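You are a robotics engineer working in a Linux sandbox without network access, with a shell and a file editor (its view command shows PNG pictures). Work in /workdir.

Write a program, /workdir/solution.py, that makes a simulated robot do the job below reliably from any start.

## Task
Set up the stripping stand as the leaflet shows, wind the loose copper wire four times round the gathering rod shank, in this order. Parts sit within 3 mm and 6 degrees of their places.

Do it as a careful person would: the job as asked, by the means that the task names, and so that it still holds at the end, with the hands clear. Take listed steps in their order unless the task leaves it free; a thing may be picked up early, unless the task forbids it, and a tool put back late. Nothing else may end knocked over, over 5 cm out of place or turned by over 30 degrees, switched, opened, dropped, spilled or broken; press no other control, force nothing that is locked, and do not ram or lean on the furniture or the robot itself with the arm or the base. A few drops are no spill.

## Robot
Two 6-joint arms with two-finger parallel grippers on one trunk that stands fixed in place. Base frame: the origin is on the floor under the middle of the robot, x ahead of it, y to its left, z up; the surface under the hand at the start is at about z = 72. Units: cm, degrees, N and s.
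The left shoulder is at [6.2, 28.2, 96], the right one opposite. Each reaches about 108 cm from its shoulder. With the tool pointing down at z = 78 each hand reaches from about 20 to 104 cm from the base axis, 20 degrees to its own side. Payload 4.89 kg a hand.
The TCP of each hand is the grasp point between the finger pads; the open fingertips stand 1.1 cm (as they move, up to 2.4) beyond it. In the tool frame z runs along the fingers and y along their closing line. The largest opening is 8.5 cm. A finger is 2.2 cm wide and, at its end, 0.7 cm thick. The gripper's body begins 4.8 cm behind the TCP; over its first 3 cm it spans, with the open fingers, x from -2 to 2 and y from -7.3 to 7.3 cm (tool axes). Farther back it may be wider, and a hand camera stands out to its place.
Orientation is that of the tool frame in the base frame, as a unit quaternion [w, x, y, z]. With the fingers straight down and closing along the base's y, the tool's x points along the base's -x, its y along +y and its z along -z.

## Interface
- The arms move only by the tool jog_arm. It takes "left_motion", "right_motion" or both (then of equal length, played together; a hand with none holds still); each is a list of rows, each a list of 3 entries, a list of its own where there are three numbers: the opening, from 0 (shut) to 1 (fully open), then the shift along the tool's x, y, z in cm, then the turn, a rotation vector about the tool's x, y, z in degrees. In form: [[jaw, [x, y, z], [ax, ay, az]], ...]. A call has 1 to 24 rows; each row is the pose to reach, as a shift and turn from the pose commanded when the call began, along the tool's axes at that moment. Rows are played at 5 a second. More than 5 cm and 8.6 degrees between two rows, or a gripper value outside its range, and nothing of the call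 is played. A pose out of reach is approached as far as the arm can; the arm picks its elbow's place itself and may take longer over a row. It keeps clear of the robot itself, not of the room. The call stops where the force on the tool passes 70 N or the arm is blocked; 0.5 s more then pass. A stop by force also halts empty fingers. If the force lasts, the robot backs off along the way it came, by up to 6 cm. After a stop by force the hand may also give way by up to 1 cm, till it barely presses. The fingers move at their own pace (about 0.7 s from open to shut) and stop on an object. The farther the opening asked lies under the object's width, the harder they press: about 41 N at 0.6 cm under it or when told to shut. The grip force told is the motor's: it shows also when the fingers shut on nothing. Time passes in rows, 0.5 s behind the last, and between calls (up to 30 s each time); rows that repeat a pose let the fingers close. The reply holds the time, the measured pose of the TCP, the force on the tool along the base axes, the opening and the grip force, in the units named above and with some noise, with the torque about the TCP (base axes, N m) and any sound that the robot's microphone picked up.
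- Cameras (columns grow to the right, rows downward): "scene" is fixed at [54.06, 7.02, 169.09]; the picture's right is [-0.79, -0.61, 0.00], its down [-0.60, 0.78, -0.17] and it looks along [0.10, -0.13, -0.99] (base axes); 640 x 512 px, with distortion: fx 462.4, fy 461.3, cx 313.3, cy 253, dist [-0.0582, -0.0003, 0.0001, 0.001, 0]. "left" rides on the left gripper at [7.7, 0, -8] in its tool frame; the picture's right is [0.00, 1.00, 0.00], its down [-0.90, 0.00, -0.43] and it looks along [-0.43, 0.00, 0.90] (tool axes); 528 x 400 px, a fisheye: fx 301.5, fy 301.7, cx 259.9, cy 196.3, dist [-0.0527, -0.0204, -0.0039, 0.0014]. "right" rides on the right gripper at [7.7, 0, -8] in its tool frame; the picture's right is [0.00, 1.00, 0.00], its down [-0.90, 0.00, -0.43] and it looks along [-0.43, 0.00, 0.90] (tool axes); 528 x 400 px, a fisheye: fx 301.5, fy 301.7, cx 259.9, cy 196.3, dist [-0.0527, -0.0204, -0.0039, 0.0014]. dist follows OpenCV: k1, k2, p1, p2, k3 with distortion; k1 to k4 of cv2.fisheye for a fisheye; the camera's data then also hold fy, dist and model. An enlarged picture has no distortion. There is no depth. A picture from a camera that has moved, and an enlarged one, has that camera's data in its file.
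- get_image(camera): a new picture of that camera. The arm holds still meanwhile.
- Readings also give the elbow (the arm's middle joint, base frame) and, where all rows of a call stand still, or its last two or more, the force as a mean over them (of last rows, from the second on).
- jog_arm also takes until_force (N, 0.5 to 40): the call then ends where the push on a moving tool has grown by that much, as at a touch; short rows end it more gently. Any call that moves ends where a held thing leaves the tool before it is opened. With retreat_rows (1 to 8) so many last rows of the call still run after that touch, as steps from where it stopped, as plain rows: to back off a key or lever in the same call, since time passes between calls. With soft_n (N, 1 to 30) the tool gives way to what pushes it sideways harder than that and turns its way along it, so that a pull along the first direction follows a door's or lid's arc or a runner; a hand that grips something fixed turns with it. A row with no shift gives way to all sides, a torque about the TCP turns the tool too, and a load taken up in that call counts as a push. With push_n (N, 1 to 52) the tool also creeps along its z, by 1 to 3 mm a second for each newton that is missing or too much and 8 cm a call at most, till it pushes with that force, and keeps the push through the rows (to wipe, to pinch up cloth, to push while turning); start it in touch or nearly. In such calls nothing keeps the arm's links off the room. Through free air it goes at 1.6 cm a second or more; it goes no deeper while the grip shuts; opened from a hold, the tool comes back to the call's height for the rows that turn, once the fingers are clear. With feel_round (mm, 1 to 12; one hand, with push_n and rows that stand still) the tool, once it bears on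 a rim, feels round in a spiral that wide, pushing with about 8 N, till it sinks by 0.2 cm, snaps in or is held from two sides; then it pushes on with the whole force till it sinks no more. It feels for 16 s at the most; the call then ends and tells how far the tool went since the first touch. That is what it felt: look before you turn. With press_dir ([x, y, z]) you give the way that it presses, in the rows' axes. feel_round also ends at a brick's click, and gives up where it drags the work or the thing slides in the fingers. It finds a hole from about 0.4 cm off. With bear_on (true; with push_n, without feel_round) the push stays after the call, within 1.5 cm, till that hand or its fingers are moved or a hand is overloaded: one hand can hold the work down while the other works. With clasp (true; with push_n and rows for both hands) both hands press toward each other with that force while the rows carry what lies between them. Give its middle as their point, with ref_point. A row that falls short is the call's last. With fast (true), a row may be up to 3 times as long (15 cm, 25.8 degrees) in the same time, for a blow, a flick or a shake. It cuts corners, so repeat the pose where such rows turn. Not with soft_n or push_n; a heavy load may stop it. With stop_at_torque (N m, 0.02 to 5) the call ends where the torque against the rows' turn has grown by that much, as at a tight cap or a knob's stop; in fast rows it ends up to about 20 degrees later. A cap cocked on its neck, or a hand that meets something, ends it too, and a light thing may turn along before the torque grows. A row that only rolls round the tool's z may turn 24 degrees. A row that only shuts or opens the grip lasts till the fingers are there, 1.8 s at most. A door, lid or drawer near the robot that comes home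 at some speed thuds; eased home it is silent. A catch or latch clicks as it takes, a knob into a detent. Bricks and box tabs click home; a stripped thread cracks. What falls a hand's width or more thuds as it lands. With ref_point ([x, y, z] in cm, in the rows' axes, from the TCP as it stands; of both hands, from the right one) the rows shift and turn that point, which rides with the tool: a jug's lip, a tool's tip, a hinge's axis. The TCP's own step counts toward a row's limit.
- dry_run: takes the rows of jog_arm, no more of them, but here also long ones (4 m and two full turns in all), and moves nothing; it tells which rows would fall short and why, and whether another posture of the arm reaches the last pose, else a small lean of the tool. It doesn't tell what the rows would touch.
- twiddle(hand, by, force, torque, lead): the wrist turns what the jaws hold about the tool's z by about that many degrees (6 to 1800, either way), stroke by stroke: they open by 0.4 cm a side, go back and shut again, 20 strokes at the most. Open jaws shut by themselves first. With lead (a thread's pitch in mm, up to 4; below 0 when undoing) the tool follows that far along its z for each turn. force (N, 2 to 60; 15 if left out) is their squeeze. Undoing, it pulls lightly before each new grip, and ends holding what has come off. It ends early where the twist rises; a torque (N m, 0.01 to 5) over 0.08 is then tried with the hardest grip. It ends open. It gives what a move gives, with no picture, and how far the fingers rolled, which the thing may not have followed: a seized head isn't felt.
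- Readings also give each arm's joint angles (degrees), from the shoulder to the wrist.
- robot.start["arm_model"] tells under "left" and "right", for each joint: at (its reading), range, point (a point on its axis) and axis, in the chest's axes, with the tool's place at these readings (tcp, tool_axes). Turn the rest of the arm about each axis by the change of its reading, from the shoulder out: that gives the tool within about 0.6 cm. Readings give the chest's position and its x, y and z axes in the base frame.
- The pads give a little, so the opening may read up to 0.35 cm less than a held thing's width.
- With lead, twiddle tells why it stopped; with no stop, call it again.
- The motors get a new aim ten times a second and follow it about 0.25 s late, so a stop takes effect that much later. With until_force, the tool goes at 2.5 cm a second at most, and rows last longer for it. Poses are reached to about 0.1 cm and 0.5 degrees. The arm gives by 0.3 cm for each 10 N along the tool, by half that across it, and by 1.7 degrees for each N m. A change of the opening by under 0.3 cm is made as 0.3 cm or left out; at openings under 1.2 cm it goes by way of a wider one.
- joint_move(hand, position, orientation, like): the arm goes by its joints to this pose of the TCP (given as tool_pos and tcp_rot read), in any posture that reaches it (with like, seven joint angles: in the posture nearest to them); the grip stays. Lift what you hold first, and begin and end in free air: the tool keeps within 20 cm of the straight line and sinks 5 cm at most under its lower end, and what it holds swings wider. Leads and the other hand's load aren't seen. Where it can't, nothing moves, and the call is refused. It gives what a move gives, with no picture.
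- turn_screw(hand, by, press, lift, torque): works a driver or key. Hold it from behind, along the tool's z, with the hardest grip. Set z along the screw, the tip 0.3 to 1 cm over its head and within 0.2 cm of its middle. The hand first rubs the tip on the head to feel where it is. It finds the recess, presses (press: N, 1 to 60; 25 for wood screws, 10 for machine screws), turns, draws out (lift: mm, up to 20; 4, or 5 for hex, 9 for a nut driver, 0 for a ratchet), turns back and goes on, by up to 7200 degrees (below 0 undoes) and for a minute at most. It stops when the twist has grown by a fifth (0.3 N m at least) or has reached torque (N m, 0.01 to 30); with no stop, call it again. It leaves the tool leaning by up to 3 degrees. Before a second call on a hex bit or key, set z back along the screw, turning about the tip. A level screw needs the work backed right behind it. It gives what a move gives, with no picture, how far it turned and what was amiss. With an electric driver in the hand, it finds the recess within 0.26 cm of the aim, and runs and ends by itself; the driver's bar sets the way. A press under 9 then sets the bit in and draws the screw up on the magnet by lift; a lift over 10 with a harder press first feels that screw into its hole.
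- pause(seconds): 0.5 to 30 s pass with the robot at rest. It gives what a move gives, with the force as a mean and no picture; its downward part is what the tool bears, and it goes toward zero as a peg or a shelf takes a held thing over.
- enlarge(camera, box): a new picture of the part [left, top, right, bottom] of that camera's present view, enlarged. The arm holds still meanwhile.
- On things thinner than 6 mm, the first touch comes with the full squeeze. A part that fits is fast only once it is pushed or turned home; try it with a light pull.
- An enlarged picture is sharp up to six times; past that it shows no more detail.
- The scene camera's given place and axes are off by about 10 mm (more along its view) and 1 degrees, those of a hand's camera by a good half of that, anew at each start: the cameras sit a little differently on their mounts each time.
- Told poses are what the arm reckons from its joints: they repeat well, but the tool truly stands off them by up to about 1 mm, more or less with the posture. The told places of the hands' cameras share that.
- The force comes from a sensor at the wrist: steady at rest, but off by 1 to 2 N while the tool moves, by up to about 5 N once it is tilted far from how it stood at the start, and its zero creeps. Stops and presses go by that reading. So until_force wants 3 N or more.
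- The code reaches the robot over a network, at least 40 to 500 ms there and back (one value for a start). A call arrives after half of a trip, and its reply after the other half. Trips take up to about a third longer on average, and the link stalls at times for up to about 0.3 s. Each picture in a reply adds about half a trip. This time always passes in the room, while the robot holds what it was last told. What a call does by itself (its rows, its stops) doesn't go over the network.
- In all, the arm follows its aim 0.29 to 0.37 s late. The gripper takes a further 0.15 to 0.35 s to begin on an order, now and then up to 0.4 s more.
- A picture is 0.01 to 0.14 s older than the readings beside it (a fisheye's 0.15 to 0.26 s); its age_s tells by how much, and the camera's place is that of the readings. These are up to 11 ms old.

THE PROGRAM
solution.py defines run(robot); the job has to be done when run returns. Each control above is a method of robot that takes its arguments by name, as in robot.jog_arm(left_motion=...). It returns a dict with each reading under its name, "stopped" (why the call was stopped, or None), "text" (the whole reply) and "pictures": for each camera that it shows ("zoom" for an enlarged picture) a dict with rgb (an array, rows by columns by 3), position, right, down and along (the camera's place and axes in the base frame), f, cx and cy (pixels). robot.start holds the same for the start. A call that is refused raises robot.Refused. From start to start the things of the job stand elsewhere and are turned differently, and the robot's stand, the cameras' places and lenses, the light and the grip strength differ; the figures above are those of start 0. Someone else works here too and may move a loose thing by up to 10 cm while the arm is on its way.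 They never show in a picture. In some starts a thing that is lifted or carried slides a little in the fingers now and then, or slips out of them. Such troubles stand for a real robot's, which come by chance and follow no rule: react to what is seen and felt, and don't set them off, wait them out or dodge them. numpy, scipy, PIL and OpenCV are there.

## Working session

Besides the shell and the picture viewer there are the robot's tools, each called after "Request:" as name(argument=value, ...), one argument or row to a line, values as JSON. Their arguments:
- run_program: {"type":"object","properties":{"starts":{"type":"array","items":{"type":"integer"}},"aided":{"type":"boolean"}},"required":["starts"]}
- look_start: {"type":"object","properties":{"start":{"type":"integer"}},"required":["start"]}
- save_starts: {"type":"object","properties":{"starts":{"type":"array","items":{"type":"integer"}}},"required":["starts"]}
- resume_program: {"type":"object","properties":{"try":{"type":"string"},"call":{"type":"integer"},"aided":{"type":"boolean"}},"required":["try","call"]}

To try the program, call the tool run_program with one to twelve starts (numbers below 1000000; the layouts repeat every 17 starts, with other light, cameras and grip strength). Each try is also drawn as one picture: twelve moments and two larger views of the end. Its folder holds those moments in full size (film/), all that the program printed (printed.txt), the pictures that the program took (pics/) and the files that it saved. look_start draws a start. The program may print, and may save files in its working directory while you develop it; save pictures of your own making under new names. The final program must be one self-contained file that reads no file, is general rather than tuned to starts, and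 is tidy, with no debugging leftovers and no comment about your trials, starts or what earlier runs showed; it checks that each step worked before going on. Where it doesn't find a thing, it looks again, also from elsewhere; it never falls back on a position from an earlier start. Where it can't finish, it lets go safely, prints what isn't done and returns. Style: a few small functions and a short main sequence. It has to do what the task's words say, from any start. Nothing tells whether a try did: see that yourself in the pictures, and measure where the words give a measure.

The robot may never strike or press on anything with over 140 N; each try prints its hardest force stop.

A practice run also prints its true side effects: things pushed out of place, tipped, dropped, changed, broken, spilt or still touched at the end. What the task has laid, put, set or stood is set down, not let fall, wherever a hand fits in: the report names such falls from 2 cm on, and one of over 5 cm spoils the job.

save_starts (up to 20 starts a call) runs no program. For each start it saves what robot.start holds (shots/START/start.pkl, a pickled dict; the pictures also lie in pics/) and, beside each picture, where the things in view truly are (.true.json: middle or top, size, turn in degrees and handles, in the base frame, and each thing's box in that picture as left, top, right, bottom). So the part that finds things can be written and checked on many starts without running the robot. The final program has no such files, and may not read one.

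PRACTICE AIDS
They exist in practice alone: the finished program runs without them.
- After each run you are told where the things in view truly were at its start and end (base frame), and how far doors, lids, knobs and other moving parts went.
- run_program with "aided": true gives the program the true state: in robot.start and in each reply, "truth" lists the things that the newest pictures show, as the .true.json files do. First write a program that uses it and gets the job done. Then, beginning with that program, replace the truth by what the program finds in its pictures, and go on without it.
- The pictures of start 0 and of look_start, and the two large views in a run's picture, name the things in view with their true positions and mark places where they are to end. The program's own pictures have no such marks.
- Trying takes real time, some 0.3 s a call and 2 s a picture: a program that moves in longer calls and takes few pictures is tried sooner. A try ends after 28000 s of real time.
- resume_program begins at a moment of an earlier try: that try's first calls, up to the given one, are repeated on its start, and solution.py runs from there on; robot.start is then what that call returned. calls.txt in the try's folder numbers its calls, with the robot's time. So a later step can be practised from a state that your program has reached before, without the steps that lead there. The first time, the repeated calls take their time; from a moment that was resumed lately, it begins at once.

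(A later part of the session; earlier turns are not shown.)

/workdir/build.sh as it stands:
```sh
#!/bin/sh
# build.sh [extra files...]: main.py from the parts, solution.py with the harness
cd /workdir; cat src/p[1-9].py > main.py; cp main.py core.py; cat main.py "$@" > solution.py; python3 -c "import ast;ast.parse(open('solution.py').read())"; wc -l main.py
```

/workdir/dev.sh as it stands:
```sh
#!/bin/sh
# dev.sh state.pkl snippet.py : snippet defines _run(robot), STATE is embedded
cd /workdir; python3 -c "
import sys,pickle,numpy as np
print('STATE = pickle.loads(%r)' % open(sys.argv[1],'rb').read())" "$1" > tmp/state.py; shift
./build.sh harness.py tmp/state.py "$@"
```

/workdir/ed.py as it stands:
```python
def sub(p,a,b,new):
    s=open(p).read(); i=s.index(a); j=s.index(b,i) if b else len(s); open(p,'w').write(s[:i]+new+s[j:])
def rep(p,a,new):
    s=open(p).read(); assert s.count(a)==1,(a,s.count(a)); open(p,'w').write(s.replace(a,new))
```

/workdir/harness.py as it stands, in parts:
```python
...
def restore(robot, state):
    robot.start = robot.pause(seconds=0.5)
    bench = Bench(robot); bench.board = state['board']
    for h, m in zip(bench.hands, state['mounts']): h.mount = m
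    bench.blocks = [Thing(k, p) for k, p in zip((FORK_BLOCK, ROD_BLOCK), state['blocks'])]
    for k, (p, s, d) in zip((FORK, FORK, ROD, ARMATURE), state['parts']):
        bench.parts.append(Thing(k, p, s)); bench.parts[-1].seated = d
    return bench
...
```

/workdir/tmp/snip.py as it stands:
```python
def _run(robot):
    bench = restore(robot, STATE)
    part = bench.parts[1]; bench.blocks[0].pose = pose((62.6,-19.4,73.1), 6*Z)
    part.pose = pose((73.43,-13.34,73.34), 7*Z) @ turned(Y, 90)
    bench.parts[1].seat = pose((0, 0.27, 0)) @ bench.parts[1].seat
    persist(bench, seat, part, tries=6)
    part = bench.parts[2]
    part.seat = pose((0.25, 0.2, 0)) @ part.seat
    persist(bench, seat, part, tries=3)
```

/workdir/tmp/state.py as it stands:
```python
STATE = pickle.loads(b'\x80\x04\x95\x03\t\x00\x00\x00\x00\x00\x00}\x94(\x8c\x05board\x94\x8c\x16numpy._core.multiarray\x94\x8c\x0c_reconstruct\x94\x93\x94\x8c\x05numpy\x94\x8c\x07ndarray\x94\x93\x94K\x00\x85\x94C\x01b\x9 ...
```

```bash
cd /workdir
./dev.sh runs/019_start46/state_76.pkl tmp/snip.py
```

```text
845 main.py
```

Request:
resume_program(
  try="runs/019_start46",
  call=235,
  aided=true,
)

```text
start 46: the program ran to its end; ended at 1151 s after 208 calls; force stops 0; side effects: none; picture: runs/025_start46/film.png
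truly, at the start (base frame, cm): stand fork middle [62.1, -16.3, 77.2], turned -83.0 degrees; stand fork middle [62.7, -21.3, 77.2], turned -83.0 degrees; gathering rod middle [83.0, 23.7, 80.5], turned -79.0 degrees; scorched armature middle [72.3, 26.0, 73.8], turned -88.0 degrees; loose copper wire middle [70.3, 26.6, 73.4]; gathering rod shank top [83.0, 23.7, 80.5], turned -86.0 degrees; slotted block middle [62.4, -18.8, 73.1], turned -83.0 degrees; rod block middle [83.0, 23.7, 73.4], turned -79.0 degrees
truly, at the end (base frame, cm): stand fork middle [77.3, 5.8, 77.0], turned 89.0 degrees; stand fork middle [70.6, -29.1, 72.4], turned -135.0 degrees; gathering rod middle [83.0, 23.7, 80.5], turned -79.0 degrees; scorched armature middle [72.3, 26.0, 73.8], turned -88.0 degrees; loose copper wire middle [70.3, 26.6, 73.4]; gathering rod shank top [83.0, 23.7, 80.5], turned -86.0 degrees; slotted block middle [62.6, -19.4, 73.1], turned -84.0 degrees
] moved [0.03 0.22 0.09] [ 7.6 -0.   0. ] err [ 0.03 -0.16  0.14] true yaw 91.0 tilt 6
[157|1019]   feel right short 2.94 [1.4, 0.7, 1.4] 2.6
Trouble: the fork did not go into its seat.
[169|1043] search44 fork 0.67 [ 74.86 -21.33  72.51] z [ 1.   -0.01 -0.01] err [-0.14 -0.13  0.11] true yaw 0.0 tilt 90
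[169|1043] search45 rod 0.74 [82.96 23.47 80.54] z [-0.  0.  1.] err [-0.04 -0.23  0.04] true yaw -79.0 tilt 0
[169|1043] search46 armature 0.74 [72.26 25.98 73.86] z [ 0.03 -1.   -0.04] err [-0.04 -0.02  0.06] true yaw -88.0 tilt 0
[173|1063] search47 fork 0.79 [ 75.05 -21.22  72.42] z [ 1.   -0.01 -0.01] err [ 0.05 -0.02  0.02] true yaw 0.0 tilt 90
[173|1063] plan right w 2.6 pick yaw -2 lean [-4. 31.  0.] place yaw 90 lean [60. -0.  0.] 0.0s
[175|1068]   fit48 fork [0.76] moved [-0.08  0.   -0.02] [-0.3 -0.9 -0.1] err [-0.03 -0.01  0.  ] true yaw 0.0 tilt 90
[177|1074]   feel right short 0.06 [0.0, 0.7, 1.1] 3.67
[180|1077]    ! stopped in row 11 (right hand): the held thing left the tool; the commanded pose is now the measured one ['heard: thud']
Trouble: the right arm was stopped on its way.
[192|1102] search49 fork 0.70 [ 76.16 -20.94  72.52] z [ 0.99  0.13 -0.03] err [-0.14 -0.14  0.12] true yaw 9.0 tilt 90
[192|1102] search50 rod 0.79 [82.99 23.42 80.55] z [-0. -0.  1.] err [-0.01 -0.28  0.05] true yaw -79.0 tilt 0
[192|1102] search51 armature 0.75 [72.28 25.91 73.78] z [ 0.02 -1.   -0.02] err [-0.02 -0.09 -0.02] true yaw -88.0 tilt 0
[197|1123] search52 fork 0.78 [ 76.31 -20.79  72.44] z [ 0.99  0.15 -0.02] err [0.01 0.01 0.04] true yaw 9.0 tilt 90
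[197|1123] no plan
[197|1123] no plan
[197|1123] plan right w 2.6 pick yaw 9 lean [-2.  1.  0.] place yaw -135 lean [ 1.  1. -0.] 0.0s
[199|1128]   fit53 fork [0.84] moved [ 0.02  0.08 -0.02] [ 0.1  1.1 -0.6] err [0.03 0.08 0.01] true yaw 9.0 tilt 90
[201|1134]   feel right short 0.10 [0.3, -0.1, 0.9] 3.67
[206|1148]   feel right short 2.80 [0.7, 0.2, 1.3] 2.6
Trouble: the fork lay awkwardly and had to be moved first.
Traceback (most recent call last):
  File "solution.py", line 928, in run
    _run(Spy(robot))
    ~~~~^^^^^^^^^^^^
  File "solution.py", line 938, in _run
    persist(bench, seat, part, tries=6)
    ~~~~~~~^^^^^^^^^^^^^^^^^^^^^^^^^^^^
  File "solution.py", line 916, in persist
    return _persist(bench, step, *a, **k)
  File "solution.py", line 837, in persist
    raise Trouble(f"gave up after {tries} tries")
<run_path>.Trouble: gave up after 6 tries

[208|1151] end real 567s pictures 64
```

```bash
cd /workdir && cut -c1-260 runs/025_start46/printed.txt | sed -n 10,80p | grep -v "search.* rod\|search.* armature"
```

```text
[8|567]    push: None  [76.9, -19.36, 75.16]
Trouble: the fork lay awkwardly and had to be moved first.
[24|616] search5 fork 0.78 [ 74.29 -14.54  72.46] z [ 1.    0.02 -0.01] err [0.09 0.06 0.06] true yaw 0.0 tilt 90
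[24|616] no plan
[24|616] no plan
[24|616] no plan
[24|616] no plan
[24|616] no plan
[24|616] no plan
[26|627]   feel right short 1.33 [-0.1, 1.0, 2.0] 0.0
[27|627]    push: None  [74.32, -21.4, 75.19]
Trouble: the fork lay awkwardly and had to be moved first.
[44|677] search9 fork 0.78 [ 74.31 -21.41  72.45] z [ 1.    0.02 -0.01] err [ 0.01 -0.01  0.05] true yaw 1.0 tilt 90
[44|677] plan right w 2.6 pick yaw 0 lean [-5. 31.  0.] place yaw 90 lean [60. -0.  0.] 0.0s
[46|683]   fit10 fork [0.76] moved [-0.08 -0.   -0.01] [ 0.  -0.9 -0.3] err [-0.07 -0.01  0.05] true yaw 1.0 tilt 90
[48|688]   feel right short 0.06 [-0.1, 0.9, 0.6] 3.76
[55|702]   fit11 fork [0.9  0.86] moved [-0.03  0.06 -0.14] [-1.3  0.  -0. ] err [ 0.03 -0.01  0.03] true yaw 94.0 tilt 1
[55|702]   fit12 fork [0.9  0.87] moved [-0.03  0.13 -0.14] [-2.3  0.  -0. ] err [0.02 0.06 0.03] true yaw 94.0 tilt 1
[57|706]   feel right short 3.13 [-1.0, 2.0, 1.1] 2.6
[58|706]    push: None time_s: 723.9 | left_tool_pos: [59.3, 12.22, 106.53] | left_tcp_rot: [0.255, 0.368, 0.888, -0.107] | left_wrist_force: [-0.5, 1.7, -0.8] | left_mean force: [-0.38, 1.78, -0.78] | left_ft_torque: [-0.26, -0.1, - [77.52, -8.6, 81.69]
[61|726]   fit13 fork [0.86 0.82] moved [0.   0.18 0.24] [ 2.2 -0.   0. ] err [0.01 0.13 0.01] true yaw 91.0 tilt 6
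[61|726]   fit14 fork [0.92 0.83] moved [-0.01 -0.02  0.38] [ 7.4 -0.1  0. ] err [-0.   -0.06  0.15] true yaw 91.0 tilt 6
[64|728]   fit15 fork [0.93 0.9 ] moved [ 0.01 -0.02 -0.01] [ 0.4 -0.  -0. ] err [-0.05 -0.13  0.07] true yaw 92.0 tilt 1
[64|728]   fit16 fork [0.93 0.9 ] moved [ 0.    0.   -0.01] [-0.1  0.   0. ] err [-0.05 -0.11  0.08] true yaw 92.0 tilt 1
[66|732]   feel right short 3.33 [-1.0, 1.2, 2.1] 2.6
[67|732]    push: None time_s: 749.3 | left_tool_pos: [59.3, 12.22, 106.53] | left_tcp_rot: [0.255, 0.368, 0.888, -0.107] | left_wrist_force: [-0.4, 1.3, -0.7] | left_mean force: [-0.43, 1.59, -0.72] | left_ft_torque: [-0.2, -0.06, - [77.5, -8.05, 81.93]
[70|751]   fit17 fork [0.93 0.9 ] moved [-0.03  0.17  0.18] [ 1.7 -0.   0. ] err [-0.06 -0.08  0.18] true yaw 90.0 tilt 1
[70|751]   fit18 fork [0.93 0.9 ] moved [-0.03  0.15  0.18] [ 2.4 -0.1  0. ] err [-0.06 -0.11  0.18] true yaw 90.0 tilt 1
[72|755]   feel right short 3.64 [-1.1, 1.4, 1.8] 2.6
[73|755]    push: None time_s: 772.1 | left_tool_pos: [59.32, 12.22, 106.52] | left_tcp_rot: [0.255, 0.368, 0.888, -0.107] | left_wrist_force: [-0.4, 2.0, -0.6] | left_mean force: [-0.35, 2.01, -0.56] | left_ft_torque: [-0.27, -0.06, [77.12, -8.08, 82.13]
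[76|774]   fit19 fork [0.91 0.95] moved [ 0.01  0.11 -0.08] [ 1.1  0.  -0. ] err [-0.06 -0.05  0.16] true yaw 92.0 tilt 1
[76|774]   fit20 fork [0.92 0.95] moved [ 0.02  0.03 -0.11] [ 2.7  0.  -0. ] err [-0.06 -0.14  0.13] true yaw 92.0 tilt 1
[78|778]   feel right short 3.34 [0.3, 1.0, 1.6] 2.6
[79|778]    push: None time_s: 795.0 | left_tool_pos: [59.3, 12.22, 106.53] | left_tcp_rot: [0.255, 0.368, 0.888, -0.107] | left_wrist_force: [-0.4, 1.7, -0.6] | left_mean force: [-0.55, 1.77, -0.74] | left_ft_torque: [-0.25, -0.07,  [77.13, -7.76, 82.06]
[82|797]   fit21 fork [0.92 0.95] moved [0.02 0.13 0.2 ] [ 2.4  0.  -0. ] err [ 0.02 -0.1   0.1 ] true yaw 92.0 tilt 2
[82|797]   fit22 fork [0.92 0.95] moved [0.01 0.12 0.21] [ 2.7  0.  -0. ] err [ 0.02 -0.11  0.11] true yaw 92.0 tilt 2
[84|800]   feel right short 3.35 [-0.9, 1.3, 1.7] 2.6
[85|800]    push: None time_s: 818.2 | left_tool_pos: [59.32, 12.21, 106.52] | left_tcp_rot: [0.255, 0.368, 0.888, -0.107] | left_wrist_force: [-0.2, 1.2, -0.8] | left_mean force: [-0.33, 1.21, -0.75] | left_ft_torque: [-0.19, -0.05, [77.45, -8.13, 82.02]
[88|820]   fit23 fork [0.91 0.94] moved [-0.02  0.24  0.1 ] [ 3.1 -0.   0. ] err [-0.04 -0.03  0.16] true yaw 90.0 tilt 4
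[88|820]   fit24 fork [0.92 0.94] moved [-0.01  0.15  0.1 ] [ 5.2 -0.   0. ] err [-0.04 -0.12  0.16] true yaw 90.0 tilt 4
[94|837]   feel right short 2.86 [0.1, 1.0, 2.0] 2.6
Trouble: the fork did not go into its seat.
[106|861] search25 fork 0.67 [ 74.44 -21.45  72.53] z [ 1.   -0.   -0.02] err [-0.16 -0.05  0.13] true yaw 1.0 tilt 90
[110|881] search28 fork 0.78 [ 74.62 -21.34  72.45] z [ 1.    0.01 -0.02] err [0.02 0.06 0.05] true yaw 1.0 tilt 90
[110|881] plan right w 2.6 pick yaw -1 lean [-4. 31.  0.] place yaw 90 lean [60. -0.  0.] 0.0s
[112|886]   fit29 fork [0.75] moved [-0.03 -0.02 -0.01] [ 0.6 -0.9 -0.1] err [-0.01  0.05  0.04] true yaw 1.0 tilt 90
[114|891]   feel right short 0.14 [-0.1, 0.2, 1.1] 3.72
[121|906]   fit30 fork [0.87 0.87] moved [ 0.03  0.09 -0.13] [-1.3  0.   0. ] err [ 0.04 -0.04  0.03] true yaw 94.0 tilt 1
[121|906]   fit31 fork [0.87 0.87] moved [ 0.03  0.11 -0.12] [-1.7  0.   0. ] err [ 0.04 -0.02  0.03] true yaw 94.0 tilt 1
[123|910]   feel right short 3.19 [-0.3, 1.2, 0.6] 2.6
[124|910]    push: None time_s: 927.1 | left_tool_pos: [59.49, 12.24, 106.52] | left_tcp_rot: [0.255, 0.366, 0.889, -0.104] | left_wrist_force: [-1.1, 1.6, -0.5] | left_mean force: [-1.16, 1.71, -0.6] | left_ft_torque: [-0.21, -0.15,  [77.42, -8.55, 81.75]
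[127|929]   fit32 fork [0.9  0.87] moved [-0.08  0.08  0.22] [ 1.2  0.  -0. ] err [-0.05  0.07 -0.02] true yaw 93.0 tilt 4
[127|929]   fit33 fork [0.93 0.89] moved [-0.08 -0.07  0.33] [ 6.1  0.1 -0. ] err [-0.05 -0.08  0.09] true yaw 93.0 tilt 4
[130|931]   fit34 fork [0.92 0.89] moved [ 0.01  0.01 -0.  ] [-0.7  0.  -0. ] err [-0.07 -0.09  0.09] true yaw 92.0 tilt 1
[130|931]   fit35 fork [0.92 0.89] moved [ 0.01  0.03 -0.01] [-1.2  0.  -0. ] err [-0.07 -0.07  0.08] true yaw 92.0 tilt 1
[132|935]   feel right short 3.32 [-0.7, 1.6, 0.0] 2.6
[133|935]    push: None time_s: 952.2 | left_tool_pos: [59.49, 12.25, 106.52] | left_tcp_rot: [0.255, 0.366, 0.889, -0.104] | left_wrist_force: [-0.9, 1.8, -0.2] | left_mean force: [-0.91, 1.81, -0.15] | left_ft_torque: [-0.23, -0.12, [77.25, -8.31, 81.79]
[136|954]   fit36 fork [0.92 0.89] moved [0.02 0.19 0.24] [ 4.1 -0.1 -0. ] err [-0.   -0.09  0.06] true yaw 90.0 tilt 4
[136|954]   fit37 fork [0.93 0.89] moved [0.02 0.08 0.24] [ 6.5 -0.2 -0. ] err [-0.   -0.2   0.06] true yaw 90.0 tilt 4
[139|956]   fit38 fork [0.92 0.91] moved [ 0.02  0.02 -0.06] [-1.4  0.   0. ] err [-0.04 -0.06  0.08] true yaw 91.0 tilt 2
[139|956]   fit39 fork [0.92 0.91] moved [ 0.02  0.03 -0.06] [-1.4  0.   0. ] err [-0.05 -0.06  0.09] true yaw 91.0 tilt 2
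[141|960]   feel right short 3.30 [-0.4, 1.9, 2.1] 2.6
[142|960]    push: None time_s: 977.3 | left_tool_pos: [59.49, 12.25, 106.52] | left_tcp_rot: [0.255, 0.366, 0.889, -0.104] | left_wrist_force: [-0.9, 1.4, -0.3] | left_mean force: [-0.93, 1.46, -0.23] | left_ft_torque: [-0.18, -0.11, [77.49, -8.0, 81.9]
[145|979]   fit40 fork [0.93 0.92] moved [-0.03  0.17  0.15] [ 1.7 -0.  -0. ] err [-0.01 -0.06  0.11] true yaw 90.0 tilt 2
[145|979]   fit41 fork [0.93 0.92] moved [-0.03  0.12  0.15] [ 3.1 -0.1 -0. ] err [-0.01 -0.12  0.1 ] true yaw 90.0 tilt 2
[147|983]   feel right short 3.30 [-0.6, 1.5, 0.9] 2.6
[148|983]    push: None time_s: 1000.2 | left_tool_pos: [59.5, 12.25, 106.51] | left_tcp_rot: [0.255, 0.366, 0.889, -0.104] | left_wrist_force: [-0.8, 1.3, -0.3] | left_mean force: [-0.83, 1.24, -0.2] | left_ft_torque: [-0.17, -0.09,  [77.46, -8.15, 81.93]
[151|1002]   fit42 fork [0.91 0.93] moved [0.02 0.38 0.07] [ 4.6 -0.   0. ] err [0.02 0.   0.13] true yaw 91.0 tilt 6
[151|1002]   fit43 fork [0.93 0.93] moved [0.03 0.22 0.09] [ 7.6 -0.   0. ] err [ 0.03 -0.16  0.14] true yaw 91.0 tilt 6
```

```bash
cd /workdir && cat build.sh dev.sh && wc -l src/* && cat src/p1.py
```

```text
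#!/bin/sh
# build.sh [extra files...]: main.py from the parts, solution.py with the harness
cd /workdir; cat src/p[1-9].py > main.py; cp main.py core.py; cat main.py "$@" > solution.py; python3 -c "import ast;ast.parse(open('solution.py').read())"; wc -l main.py
#!/bin/sh
# dev.sh state.pkl snippet.py : snippet defines _run(robot), STATE is embedded
cd /workdir; python3 -c "
import sys,pickle,numpy as np
print('STATE = pickle.loads(%r)' % open(sys.argv[1],'rb').read())" "$1" > tmp/state.py; shift
./build.sh harness.py tmp/state.py "$@"
  156 src/p1.py
  167 src/p2.py
  164 src/p3.py
  336 src/p4.py
   22 src/p9.py
  845 total
"""Sets up the stripping stand and winds the armature's loose wire round the gathering rod.

Lengths are in cm and angles in degrees. A pose is a 4x4 matrix, in the base frame unless
said otherwise. A thing's own frame lies in its middle, with z along its upright or its axle.
"""
import contextlib
import functools

import cv2
import numpy as np
from numpy.linalg import inv, norm
from scipy.optimize import least_squares
from scipy.spatial.transform import Rotation

TABLE = 72.0
X, Y, Z = np.eye(3)
RANDOM = np.random.default_rng(0)


class Trouble(Exception):
    """A step did not work out."""


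# ---------------------------------------------------------------- geometry

def pose(place=(0, 0, 0), turn=(0, 0, 0)):
    """The pose, or the poses, with this place and this rotation vector."""
    place, turn = np.broadcast_arrays(np.asarray(place, float), np.asarray(turn, float))
    frame = np.zeros(place.shape[:-1] + (4, 4))
    axes = Rotation.from_rotvec(np.radians(turn).reshape(-1, 3)).as_matrix()
    frame[..., :3, :3] = axes.reshape(place.shape + (3,))
    frame[..., :3, 3], frame[..., 3, 3] = place, 1
    return frame


def turned(axis, angle):
    return pose(turn=np.multiply.outer(angle, axis))


def raised(frame, height):
    return pose(np.multiply.outer(height, Z)) @ frame


def place_of(frame):
    return frame[..., :3, 3]


def turn_of(frame):
    return Rotation.from_matrix(frame[..., :3, :3]).as_rotvec(degrees=True)


def transform(frame, points):
    return points @ frame[..., :3, :3].swapaxes(-1, -2) + frame[..., None, :3, 3]


def unit(vectors):
    return vectors / (norm(vectors, axis=-1, keepdims=True) + 1e-9)


def heading(angle):
    return np.stack([np.cos(np.radians(angle)), np.sin(np.radians(angle)), 0 * angle], -1)


def bearing(vectors):
    return np.degrees(np.arctan2(vectors[..., 1], vectors[..., 0]))


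def wrapped(angle):
    return (angle + 180) % 360 - 180


def grid(*ticks):
    return np.stack(np.meshgrid(*ticks, indexing="ij"), -1).reshape(-1, len(ticks))


def filled(frame, half, step=1.0):
    """Points that fill a box."""
    return transform(frame, grid(*[np.linspace(-h, h, int(2 * h / step) + 2) for h in half]))


def gaps(points, boxes):
    """How far each point is from the nearest of the boxes, each a pose and half sizes."""
    nearest = np.full(points.shape[:-1], 99.0)
    for frame, half in boxes:
        beyond = np.abs(transform(inv(frame), points)) - half
        nearest = np.minimum(nearest, norm(np.maximum(beyond, 0), axis=-1) + np.minimum(beyond.max(-1), 0))
    return nearest


def clearance(points, boxes):
    return gaps(points, boxes).min()


# ---------------------------------------------------------------- the things

WHOLE = (-99, 99)  # a span of z that takes in all of a thing


class Kind:
    """A sort of thing: its size, samples of its outline, and how it shows in a picture.

    tint weighs the step in log colour across the outline, and any_tint the step's size.
    rests lists the heights, tilts and rolls at which it may stand or lie, the usual one first.
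    marks are pairs of points that differ by a tint. A round thing has a profile of (z, radius),
    and may have bands of (z, radius, tint) where its colour changes along the axle.
    standing is the span of z that shows while its foot is in a socket. grip is the z at which
    it is taken, and slack how much wider than the thing the fingers open for that.
    """

    def __init__(self, name, half, tint, rests, marks=(), profile=None, bands=(),
                 any_tint=0.0, grip=0.0, slack=1.1):
        self.name, self.half, self.rests, self.any_tint = name, np.array(half), rests, any_tint
        self.tint, self.marks, self.grip, self.slack = np.array(tint), np.array(marks), grip, slack
        self.bands = np.array([np.hstack(band) for band in bands])
        self.standing = (2.1 - half[2], 99) if name in ("fork", "rod") else WHOLE
        core = self.half if profile is None else [profile[0][1]] * 2 + [half[2]]
        edges = []
        for axis, size in zip((X, Y, Z), core):
            if axis[2] and profile is not None:
                edges += [[*axis, *axis * z, 0, 0, 0, radius] for z, radius in profile]
            else:
                spread = np.linspace(-0.75, 0.75, int(np.clip(1.7 * size, 2, 7))) * size
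                edges += [[*axis, *axis * at, *core, 0] for at in spread]
        edges = np.concatenate([edges, np.multiply(edges, [-1] * 3 + [1] * 7)])
        self.axis, self.base, self.core, self.radius = np.split(edges, [3, 6, 9], axis=1)


BRIGHT, RED, GREEN, YELLOW = np.array([(0.5, 0.5, 0.5), (2.5, 0, -2.5), (-3.5, 3.5, 0), (1, 3, -4)])
BOARD = Kind("board", (8, 11, 1.4), RED, [(1.4, 0, 0)],
             marks=[[(x, y + 2, 1.4), (x, y, 1.4), BRIGHT]
                    for x, y in ((3.5, 5.85), (3.5, -5.85), (-5, 1))])
FORK_BLOCK = Kind("fork block", (5, 3, 1.1), YELLOW, [(1.1, 0, 0)])
ROD_BLOCK = Kind("rod block", (3.5, 3.5, 1.4), YELLOW, [(1.4, 0, 0)])
FORK = Kind("fork", (1.3, 0.4, 4.2), GREEN,
            [(5.2, 0, 0), (4.2, 0, 0), (0.4, 90, 90), (3.2, 90, 90), (1.3, 90, 0), (4.1, 90, 0),
             (2.0, 70, 90), (2.0, 110, 90)],
            marks=[[(x, 0, z), (0, 0, z), GREEN] for x in (-1, 1) for z in (3.0, 3.7)], grip=1.5)
ROD = Kind("rod", (0.5, 0.5, 7.75), (-2, -0.5, 0.5),
           [(8.55, 0, 0), (0.5, 90, 0), (3.3, 90, 0), (2.2, 77, 0)],
           profile=[(z, 0.5) for z in np.linspace(-7.2, 7.2, 13)], grip=4.2)
ARMATURE = Kind("armature", (1.8, 1.8, 7.75), (-0.1, -0.3, -0.3),
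                [(1.8, 90, 0), (4.6, 90, 0), (7.6, 90, 0), (3.4, 75, 0), (3.4, 105, 0)],
                profile=[(-7.4, 0.35), (-6.9, 0.35), (-6.2, 0.4), (-5.4, 0.55), (-4.6, 0.72),
                         (-3.8, 1.25), (-3.3, 1.55), (-2.6, 1.75), (-1.5, 1.65), (0.3, 1.65),
                         (1.8, 1.75), (2.7, 1.6), (3.2, 1.4), (4.2, 1.15), (5.0, 1.1), (5.7, 1.15),
                         (6.4, 0.53), (6.8, 0.53), (7.4, 0.33)],
                marks=[[-0.6 * Z, 4.7 * Z, RED], [-5.1 * Z, 5.1 * Z, BRIGHT], [-5.1 * Z, -3.7 * Z, BRIGHT]],
                bands=[(-5.75, 0.45, YELLOW), (-4.2, 0.8, -BRIGHT), (-3.03, 1.7, -RED), (-2.11, 1.7, RED),
                       (1.21, 1.7, -RED), (2.41, 1.7, RED), (6.07, 0.55, BRIGHT), (7.04, 0.45, -YELLOW)],
                any_tint=0.8, slack=2.0)

# Places in the board's frame; its x points from the rod's hole toward the forks.
SCREWS = grid((-6.5, 6.5), (-9.5, 9.5), (1.48,))
FORK_SEATS = pose([(3.5, 5.85, 3.6), (3.5, -5.85, 3.6)])
ROD_SEAT = pose((-5, 1, 7.15))
ARMATURE_SEAT = pose((3.5, 0.6, 6.2), 90 * X) @ turned(Z, -90)
```

```bash
cd /workdir && cat src/p2.py src/p3.py
```

```text
# ---------------------------------------------------------------- seeing

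class View:
    """An enlarged picture, with the camera's told pose and the correction of that pose."""

    def __init__(self, picture, camera, mount):
        self.camera, self.mount = camera, mount
        self.rgb = picture["rgb"].astype(np.float32)
        self.colour = np.log(cv2.GaussianBlur(self.rgb, (0, 0), 0.8) + 6)
        self.focal, self.centre = picture["f"], np.array([picture["cx"], picture["cy"]])
        self.told = pose(picture["position"])
        self.told[:3, :3] = np.column_stack([picture[k] for k in ("right", "down", "along")])

    @property
    def frame(self):
        return self.told @ self.mount

    def pixels(self, points, frame=None):
        local = transform(inv(self.frame if frame is None else frame), points)
        return self.focal * local[..., :2] / np.maximum(local[..., 2:], 0.1) + self.centre

    def sample(self, points, image=None):
        """The image's values where the points show, and NaN outside of the picture."""
        image = self.colour if image is None else image
        where = self.pixels(points.reshape(-1, 3)).astype(np.float32)
        rows = np.resize(where, (len(where) // 1000 + 1, 1000, 2))
        values = cv2.remap(image, rows, None, cv2.INTER_LINEAR, borderValue=[np.nan] * 4)
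        return values.reshape(-1, image.shape[2])[:len(where)].reshape(points.shape[:-1] + (-1,))


def match(kind, poses, view, depth, span=WHOLE):
    """How well the outline at each pose shows in the view, up to 1; span limits the z used."""
    def step(inner, outer):
        return np.nan_to_num(view.sample(transform(poses, inner)) - view.sample(transform(poses, outer)))

    eye = transform(inv(poses), place_of(view.frame)[None])
    depth = max(depth, 1.5 * norm(eye[0]) / view.focal)
    across = np.cross(kind.axis, unit(kind.base - eye))
    side = unit(across)
    edge = kind.base + kind.core * np.sign(side) + kind.radius * side
    steps = step(edge - min(depth, 0.7 * kind.half.min()) * side, edge + depth * side)
    contrast = np.tanh(steps @ kind.tint + kind.any_tint * norm(steps, axis=-1))
    weight = norm(across, axis=-1) * (span[0] < edge[..., 2]) * (edge[..., 2] < span[1])
    score = (contrast * weight).sum(1) / weight.sum(1)
    if len(kind.marks) and span[1] > kind.half[2]:
        one, other, tint = kind.marks.swapaxes(0, 1)
        score = 0.8 * score + 0.2 * np.tanh((step(one, other) * tint).sum(-1)).mean(1)
    if len(kind.bands):
        z, radius, tint = np.split(kind.bands, [1, 2], axis=1)
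        facing = z * Z + radius * unit(eye * (1, 1, 0))
        steps = step(facing + depth * Z, facing - depth * Z)
        score = 0.65 * score + 0.35 * np.tanh((steps * tint).sum(-1)).mean(1)
    return score


def refine(kind, guess, views, spread, about=None, span=WHOLE):
    """The best matching pose near a guess, and its match in each view.

    spread gives the doubt in the guess: shifts and turns along the axes of the pose about.
    """
    about = pose(place_of(guess)) if about is None else about
    mean, scatter = np.zeros(6), np.eye(6)
    for depth in np.geomspace(0.4, 0.08, 26):
        tries = RANDOM.multivariate_normal(mean, scatter, 600 if depth > 0.3 else 160)
        poses = about @ pose(*np.split(tries * spread, 2, axis=1)) @ inv(about) @ guess
        scores = np.array([match(kind, poses, view, depth, span) for view in views])
        best = np.argsort(0.004 * (tries ** 2).sum(1) - scores.mean(0))[:24]
        offsets = tries[best] - mean
        mean, scatter = tries[best].mean(0), 0.25 * scatter + 0.75 * offsets.T @ offsets / len(best)
    found = about @ pose(*np.split(mean * spread, 2)) @ inv(about) @ guess
    return found, np.array([match(kind, found[None], view, 0.15, span)[0] for view in views])


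def candidates(kind, views, rest, spots, taken):
    """The best two poses, with their matches, of a thing that rests in this way on the spots."""
    height, tilt, roll = rest
    spots = spots + (TABLE + height) * Z
    cues = [(view.sample(spots) - np.median(view.colour[::8, ::8], (0, 1))) @ kind.tint for view in views]
    cue = np.nansum(np.tanh(cues), 0) / np.maximum(np.isfinite(cues).sum(0), 2) - 3 * (gaps(spots, taken) < 0)
    spots = RANDOM.choice(spots[cue >= min(0.5 * cue.max(), cue.max())], 4000)
    poses = pose(spots, np.outer(RANDOM.uniform(0, 360, len(spots)), Z))
    poses = poses @ turned(Y, tilt) @ turned(Z, roll)
    scores = np.mean([match(kind, poses, view, 0.3 * kind.half.min() + 0.3) for view in views], 0)
    return [(scores[i], poses[i]) for i in np.argsort(-scores)[:2]]


def search(kind, views, middle=(74, 0), radius=56, hints=(), taken=()):
    """The best matching pose of a thing in an area, outside of the taken boxes, and its match."""
    def fit(guess):
        tilt, span = (0.2, kind.standing) if guess[2, 2] > 0.99 else (3, WHOLE)
        found, scores = refine(kind, guess, views, (0.8, 0.8, 0.07 * tilt, tilt, tilt, 7), span=span)
        return found, np.sort(scores)[-3:].mean() - (clearance(place_of(found)[None], taken) < 0)

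    def worth(found):
        return found[1] + 0.1 * (abs(found[0][2, 3] - TABLE - kind.rests[0][0]) < 0.6)

    spots = grid(*[at + np.arange(-radius, radius, 0.4) for at in middle[:2]], [0])
    spots = spots[(spots[:, 0] > 35) & (spots[:, 0] < 110)]
    rough = [found for rest in kind.rests for found in candidates(kind, views, rest, spots, taken)]
    guesses = [guess for _, guess in rough[:1] + sorted(rough[1:], key=lambda found: -found[0])[:3]]
    best = max(map(fit, [*guesses, *hints]), key=worth)
    if kind in (FORK, ARMATURE):
        ends = [best[0] @ pose(shift * Z, 180 * X) for shift in (0, -1.5)]
        best = max(best, *map(fit, ends), key=worth)
    return best


def find_screws(view, board, doubt):
    """The board's screws that show within doubt of their places, as (number, pixel) pairs."""
    ticks = np.arange(-doubt - 0.9, doubt + 0.9, 0.04)
    radius = norm(grid(*[np.arange(-22, 23) * 0.04] * 2), axis=1).reshape(45, 45)
    head, ring = radius < 0.35, (radius > 0.6) & (radius < 0.88)
    found = []
    for number, screw in enumerate(SCREWS):
        points = transform(board, screw + grid(ticks, ticks, [0])).reshape(len(ticks), -1, 3)
        colour = view.sample(points)
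        brown = np.nan_to_num(colour[..., 0] - colour[..., 2])
        response = cv2.matchTemplate(brown, np.float32(ring / ring.sum() - head / head.sum()),
                                     cv2.TM_CCORR)
        row, column = np.unravel_index(response.argmax(), response.shape)
        patch, depth = np.s_[row:row + 45, column:column + 45], response.max()
        if depth > 0.2 and brown[patch][ring].std() < 0.15 * depth:
            weight = np.clip((brown[patch][ring].mean() - brown[patch]) / depth - 0.25, 0, 0.4)
            weight *= radius < 0.6
            middle = np.tensordot(weight, points[patch], 2) / weight.sum()
            found.append((number, view.pixels(middle[None])[0]))
    return found


def screw_errors(view, found, board, mount):
    seen = view.pixels(transform(board, SCREWS), view.told @ mount)
    return [error / 0.4 for number, pixel in found for error in seen[number] - pixel]


def calibrate(views, board):
    """The board's pose and both hand cameras' mounts, from the screws in these views."""
    def unpack(x):
        mounts = {"left": pose(x[3:6], x[6:9]), "right": pose(x[9:12], x[12:15])}
        return board @ pose((x[0], x[1], 0), x[2] * Z), mounts

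    def errors(x):
        moved, mounts = unpack(x)
        misses = [screw_errors(view, found, moved, mounts[view.camera]) for view, found in sights]
        return np.concatenate(misses + [x[:3] / 2, x[3:] / 0.6])

    for doubt in (1.2, 0.3):
        sights = [(view, find_screws(view, board, doubt)) for view in views]
        fit = least_squares(errors, np.zeros(15), loss="soft_l1", f_scale=2)
        board, mounts = unpack(fit.x)
        for view in views:
            view.mount = mounts[view.camera]
    if sum(len(found) for _, found in sights) < 2.5 * len(views) or np.median(abs(fit.fun)) > 2:
        raise Trouble("the board's screws were not seen well")
    return board, mounts


def register(view, board):
    """Corrects the view's pose a little, so that the screws in it show at their places."""
    def errors(x):
        return np.r_[screw_errors(view, found, board, view.mount @ pose(x[:3], x[3:])), x / 0.1]

    found = find_screws(view, board, 0.3)
    x = least_squares(errors, np.zeros(6), loss="soft_l1", f_scale=2).x
    view.mount = view.mount @ pose(x[:3], x[3:])
    return view


# ---------------------------------------------------------------- the hands

DOWN = np.diag([-1.0, 1.0, -1.0, 1.0])
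CAMERA = pose((7.7, 0, -8)) @ turned(Y, -25.46) @ turned(Z, 90)
TABLE_BOX = (pose((70, 0, TABLE - 20)), (90, 150, 20))


def tool(place, yaw=0.0, lean=(0, 0, 0)):
    """A tool that points down, is turned by yaw and then leans by a rotation vector."""
    return pose(place, lean) @ turned(Z, yaw) @ DOWN


def fingertip(opening):
    """How far the fingertips stand beyond the TCP."""
    return 2.4 - 1.3 * (opening / 8.5) ** 2.6


def hand_boxes(frame, opening):
    tip, pad = fingertip(opening), opening / 2
    parts = [((0, 0, -6.3), (2, 3.75, 1.5)), ((0, 0, -11.5), (3.6, 4.2, 3.7)),
             ((0, 0, -21), (4.8, 4.8, 6)), ((8.2, 0, -9.6), (2, 1.8, 2.2)), ((5, 0, -12), (2.5, 1, 1))]
    for side in (-1, 1):
        parts += [((0, side * (pad + 0.35), tip - 0.3), (1.1, 0.35, 0.3)),
                  ((0, side * (pad + 0.7), tip - 2.3), (1.1, 0.7, 1.7)),
                  ((0, side * (pad + 1.9), tip - 5), (1.7, 1.9, 1)),
                  ((0, side * (pad / 4 + 4.6), tip - 8), (1.7, 1.7, 2))]
    return [(frame @ pose(middle), half) for middle, half in parts]


@functools.cache
def hand_points(opening):
    return np.concatenate([filled(frame, half, 0.5 * min(half) + 0.5)
                           for frame, half in hand_boxes(pose(), opening)])


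class Hand:
    """One arm with its gripper and camera."""

    def __init__(self, robot, name, readings):
        self.robot, self.name, self.readings = robot, name, readings
        self.side = 1 if name == "left" else -1
        self.shoulder = np.array([6, 42 * self.side, 96])
        self.jaw, self.mount = self.opening, pose()

    @property
    def pose(self):
        frame = pose(self.readings[self.name + "_tool_pos"])
        frame[:3, :3] = Rotation.from_quat(np.roll(self.readings[self.name + "_tcp_rot"], -1)).as_matrix()
        return frame

    @property
    def opening(self):
        return self.readings[self.name + "_opening"]

    def posture(self, frame):
        """The arm's stretch, the swing and the roll of its wrist, and the tool's yaw and lean."""
        along = frame[..., :3, 2]
        wrist = place_of(frame) - 24.23 * along - self.shoulder
        offset = np.arcsin(12.75 / np.maximum(norm(wrist[..., :2], axis=-1), 13))
        azimuth = bearing(wrist) + self.side * np.degrees(offset)
        ahead, beside = heading(azimuth), heading(azimuth + 90)
        forearm = wrist - 10 * unit(np.cross(along, beside))
        lean = unit(np.cross(along, Z)) * np.degrees(np.arccos(np.clip(-along[..., 2:], -1, 1)))
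        roll = wrapped(bearing(-(pose(turn=-lean) @ frame)[..., :3, 0]) - azimuth)
        stretch = np.hypot((forearm * ahead).sum(-1), forearm[..., 2])
        return stretch, (along * beside).sum(-1), roll, azimuth + roll, lean

    def effort(self, frame, spare=1.0):
        """How awkward a pose is for this arm; endless where it is too near the arm's limits."""
        stretch, swing, roll, _, lean = self.posture(frame)
        lean, across = norm(lean, axis=-1), np.maximum(-self.side * frame[..., 1, 3], 0)
        room = np.min([stretch - 27, (80.4 - stretch) / 1.2, (0.95 - abs(swing)) / 0.07,
                       (168 - abs(roll)) / 10, (71 - lean) / 8], 0)
        return np.where(room > spare, (lean / 20) ** 2 + (roll / 110) ** 2 + (across / 18) ** 2, np.inf)

    def within_reach(self, frame, pivot=0.0):
        """The pose, leaning outward about a point on the tool's z as far as the reach needs."""
        point = pose(place_of(frame) + pivot * frame[:3, 2])
        axis = unit(np.cross(place_of(frame) - self.shoulder, Z))
        for angle in range(45):
            leaning = point @ turned(axis, angle) @ inv(point) @ frame
            if self.posture(leaning)[0] < 80.5:
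                break
        return leaning

    def between(self, *stations, step=4.0):
        """Poses on straight ways between the stations, along which the wrist stays in its range."""
        way = []
        for start, end in zip(stations, stations[1:]):
            (*_, yaw0, lean0), (*_, yaw1, lean1) = self.posture(start), self.posture(end)
            count = max(norm(place_of(end - start)) / step, (abs(yaw1 - yaw0) + norm(lean1 - lean0)) / 6.5)
            ends = np.r_[place_of(start), yaw0, lean0], np.r_[place_of(end), yaw1, lean1]
            way += [self.within_reach(tool(at[:3], at[3], at[4:]))
                    for at in np.linspace(*ends, int(count) + 2)[1:]]
        return way

    def play(self, poses, **options):
        """Moves through the poses; tells whether the arm stopped on the way."""
        while len(poses):
            shifts = inv(self.pose) @ np.array(poses[:22])
            rows = [[min(self.jaw / 8.5, 1), place_of(s).tolist(), turn_of(s).tolist()] for s in shifts]
            try:
                self.readings.update(self.robot.jog_arm(**{self.name + "_motion": rows}, **options))
            except self.robot.Refused as refusal:
                raise Trouble(f"the {self.name} arm did not get there ({refusal})")
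            if self.readings["stopped"]:
                return True
            poses = poses[22:]
        return False

    def move(self, *stations, step=4.0):
        """Moves through free air by way of the stations, and comes to rest."""
        way = self.between(self.pose, *stations, step=step)
        if self.play(way + way[-1:]) or norm(place_of(self.pose - way[-1])) > 1.5:
            raise Trouble(f"the {self.name} arm was stopped on its way")

    def feel(self, *stations, force=5, step=0.3):
        """Moves gently until something is touched; tells how far short of the end it stopped."""
        self.play(self.between(self.pose, *stations, step=step), until_force=force)
        return norm(place_of(self.pose - stations[-1]))

    def grip(self, opening):
        self.jaw = opening
        self.play([self.pose])
        return self.opening

    def travel(self, goal, boxes, load=np.zeros((0, 3)), floor=0.0, step=4.0, jaw=None):
        """Goes up, across and down to the goal, as low as the boxes and the floor allow."""
        self.jaw = self.jaw if jaw is None else jaw
        start, body = self.pose, np.concatenate([hand_points(self.jaw), load])
        lowest = max(start[2, 3], goal[2, 3], floor)
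        for height in np.arange(lowest, lowest + 30, 2):
            top = [self.within_reach(raised(end, height - end[2, 3])) for end in (start, goal)]
            if all(clearance(transform(at, body), boxes) > 2 for at in self.between(*top)):
                return self.move(*top, goal, step=step)
        raise Trouble(f"the {self.name} hand has no free way")

    def look(self, target, size):
        """An enlarged picture that shows size cm to all sides of the target."""
        local = transform(inv(self.pose @ CAMERA), np.array([target]))[0]
        pixel = (260, 196) + 301 * unit(local[:2]) * np.arccos(unit(local)[2])
        reach = np.clip(301 * np.arctan(size / norm(local)), 30, 196)
        pixel = np.clip(pixel, reach, (527 - reach, 399 - reach))
        box = [int(edge) for edge in np.r_[pixel - reach, pixel + reach]]
        picture = self.robot.enlarge(camera=self.name, box=box)["pictures"]["zoom"]
        return View(picture, self.name, self.mount)

    def vantage(self, target, azimuth, pitch, distance, boxes):
        """A free pose from which the camera sees the target from about this direction.

        The first box only keeps the hand out; the others also block the sight.
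        """
        options, body = grid(range(-90, 91, 15), (0, 8, 16, 24), range(0, 25, 3)), hand_points(8.5)
        for turn, steeper, farther in sorted(options, key=lambda o: abs(o) @ (0.5, 0.6, 1)):
            frame = tool(target, azimuth + turn + 180) @ turned(Y, pitch + steeper - 72)
            back = (distance + farther) * (CAMERA @ turned(X, 7.5))[:3, 2]
            frame = frame @ pose(-place_of(CAMERA) - back)
            sight = np.linspace(target, place_of(frame @ CAMERA), 30)[7:]
            if (self.effort(frame) < np.inf and clearance(transform(frame, body), boxes) > 3
                    and clearance(sight, boxes[1:]) > 0.5):
                return frame
        raise Trouble(f"the {self.name} camera has no free place to look from")
```

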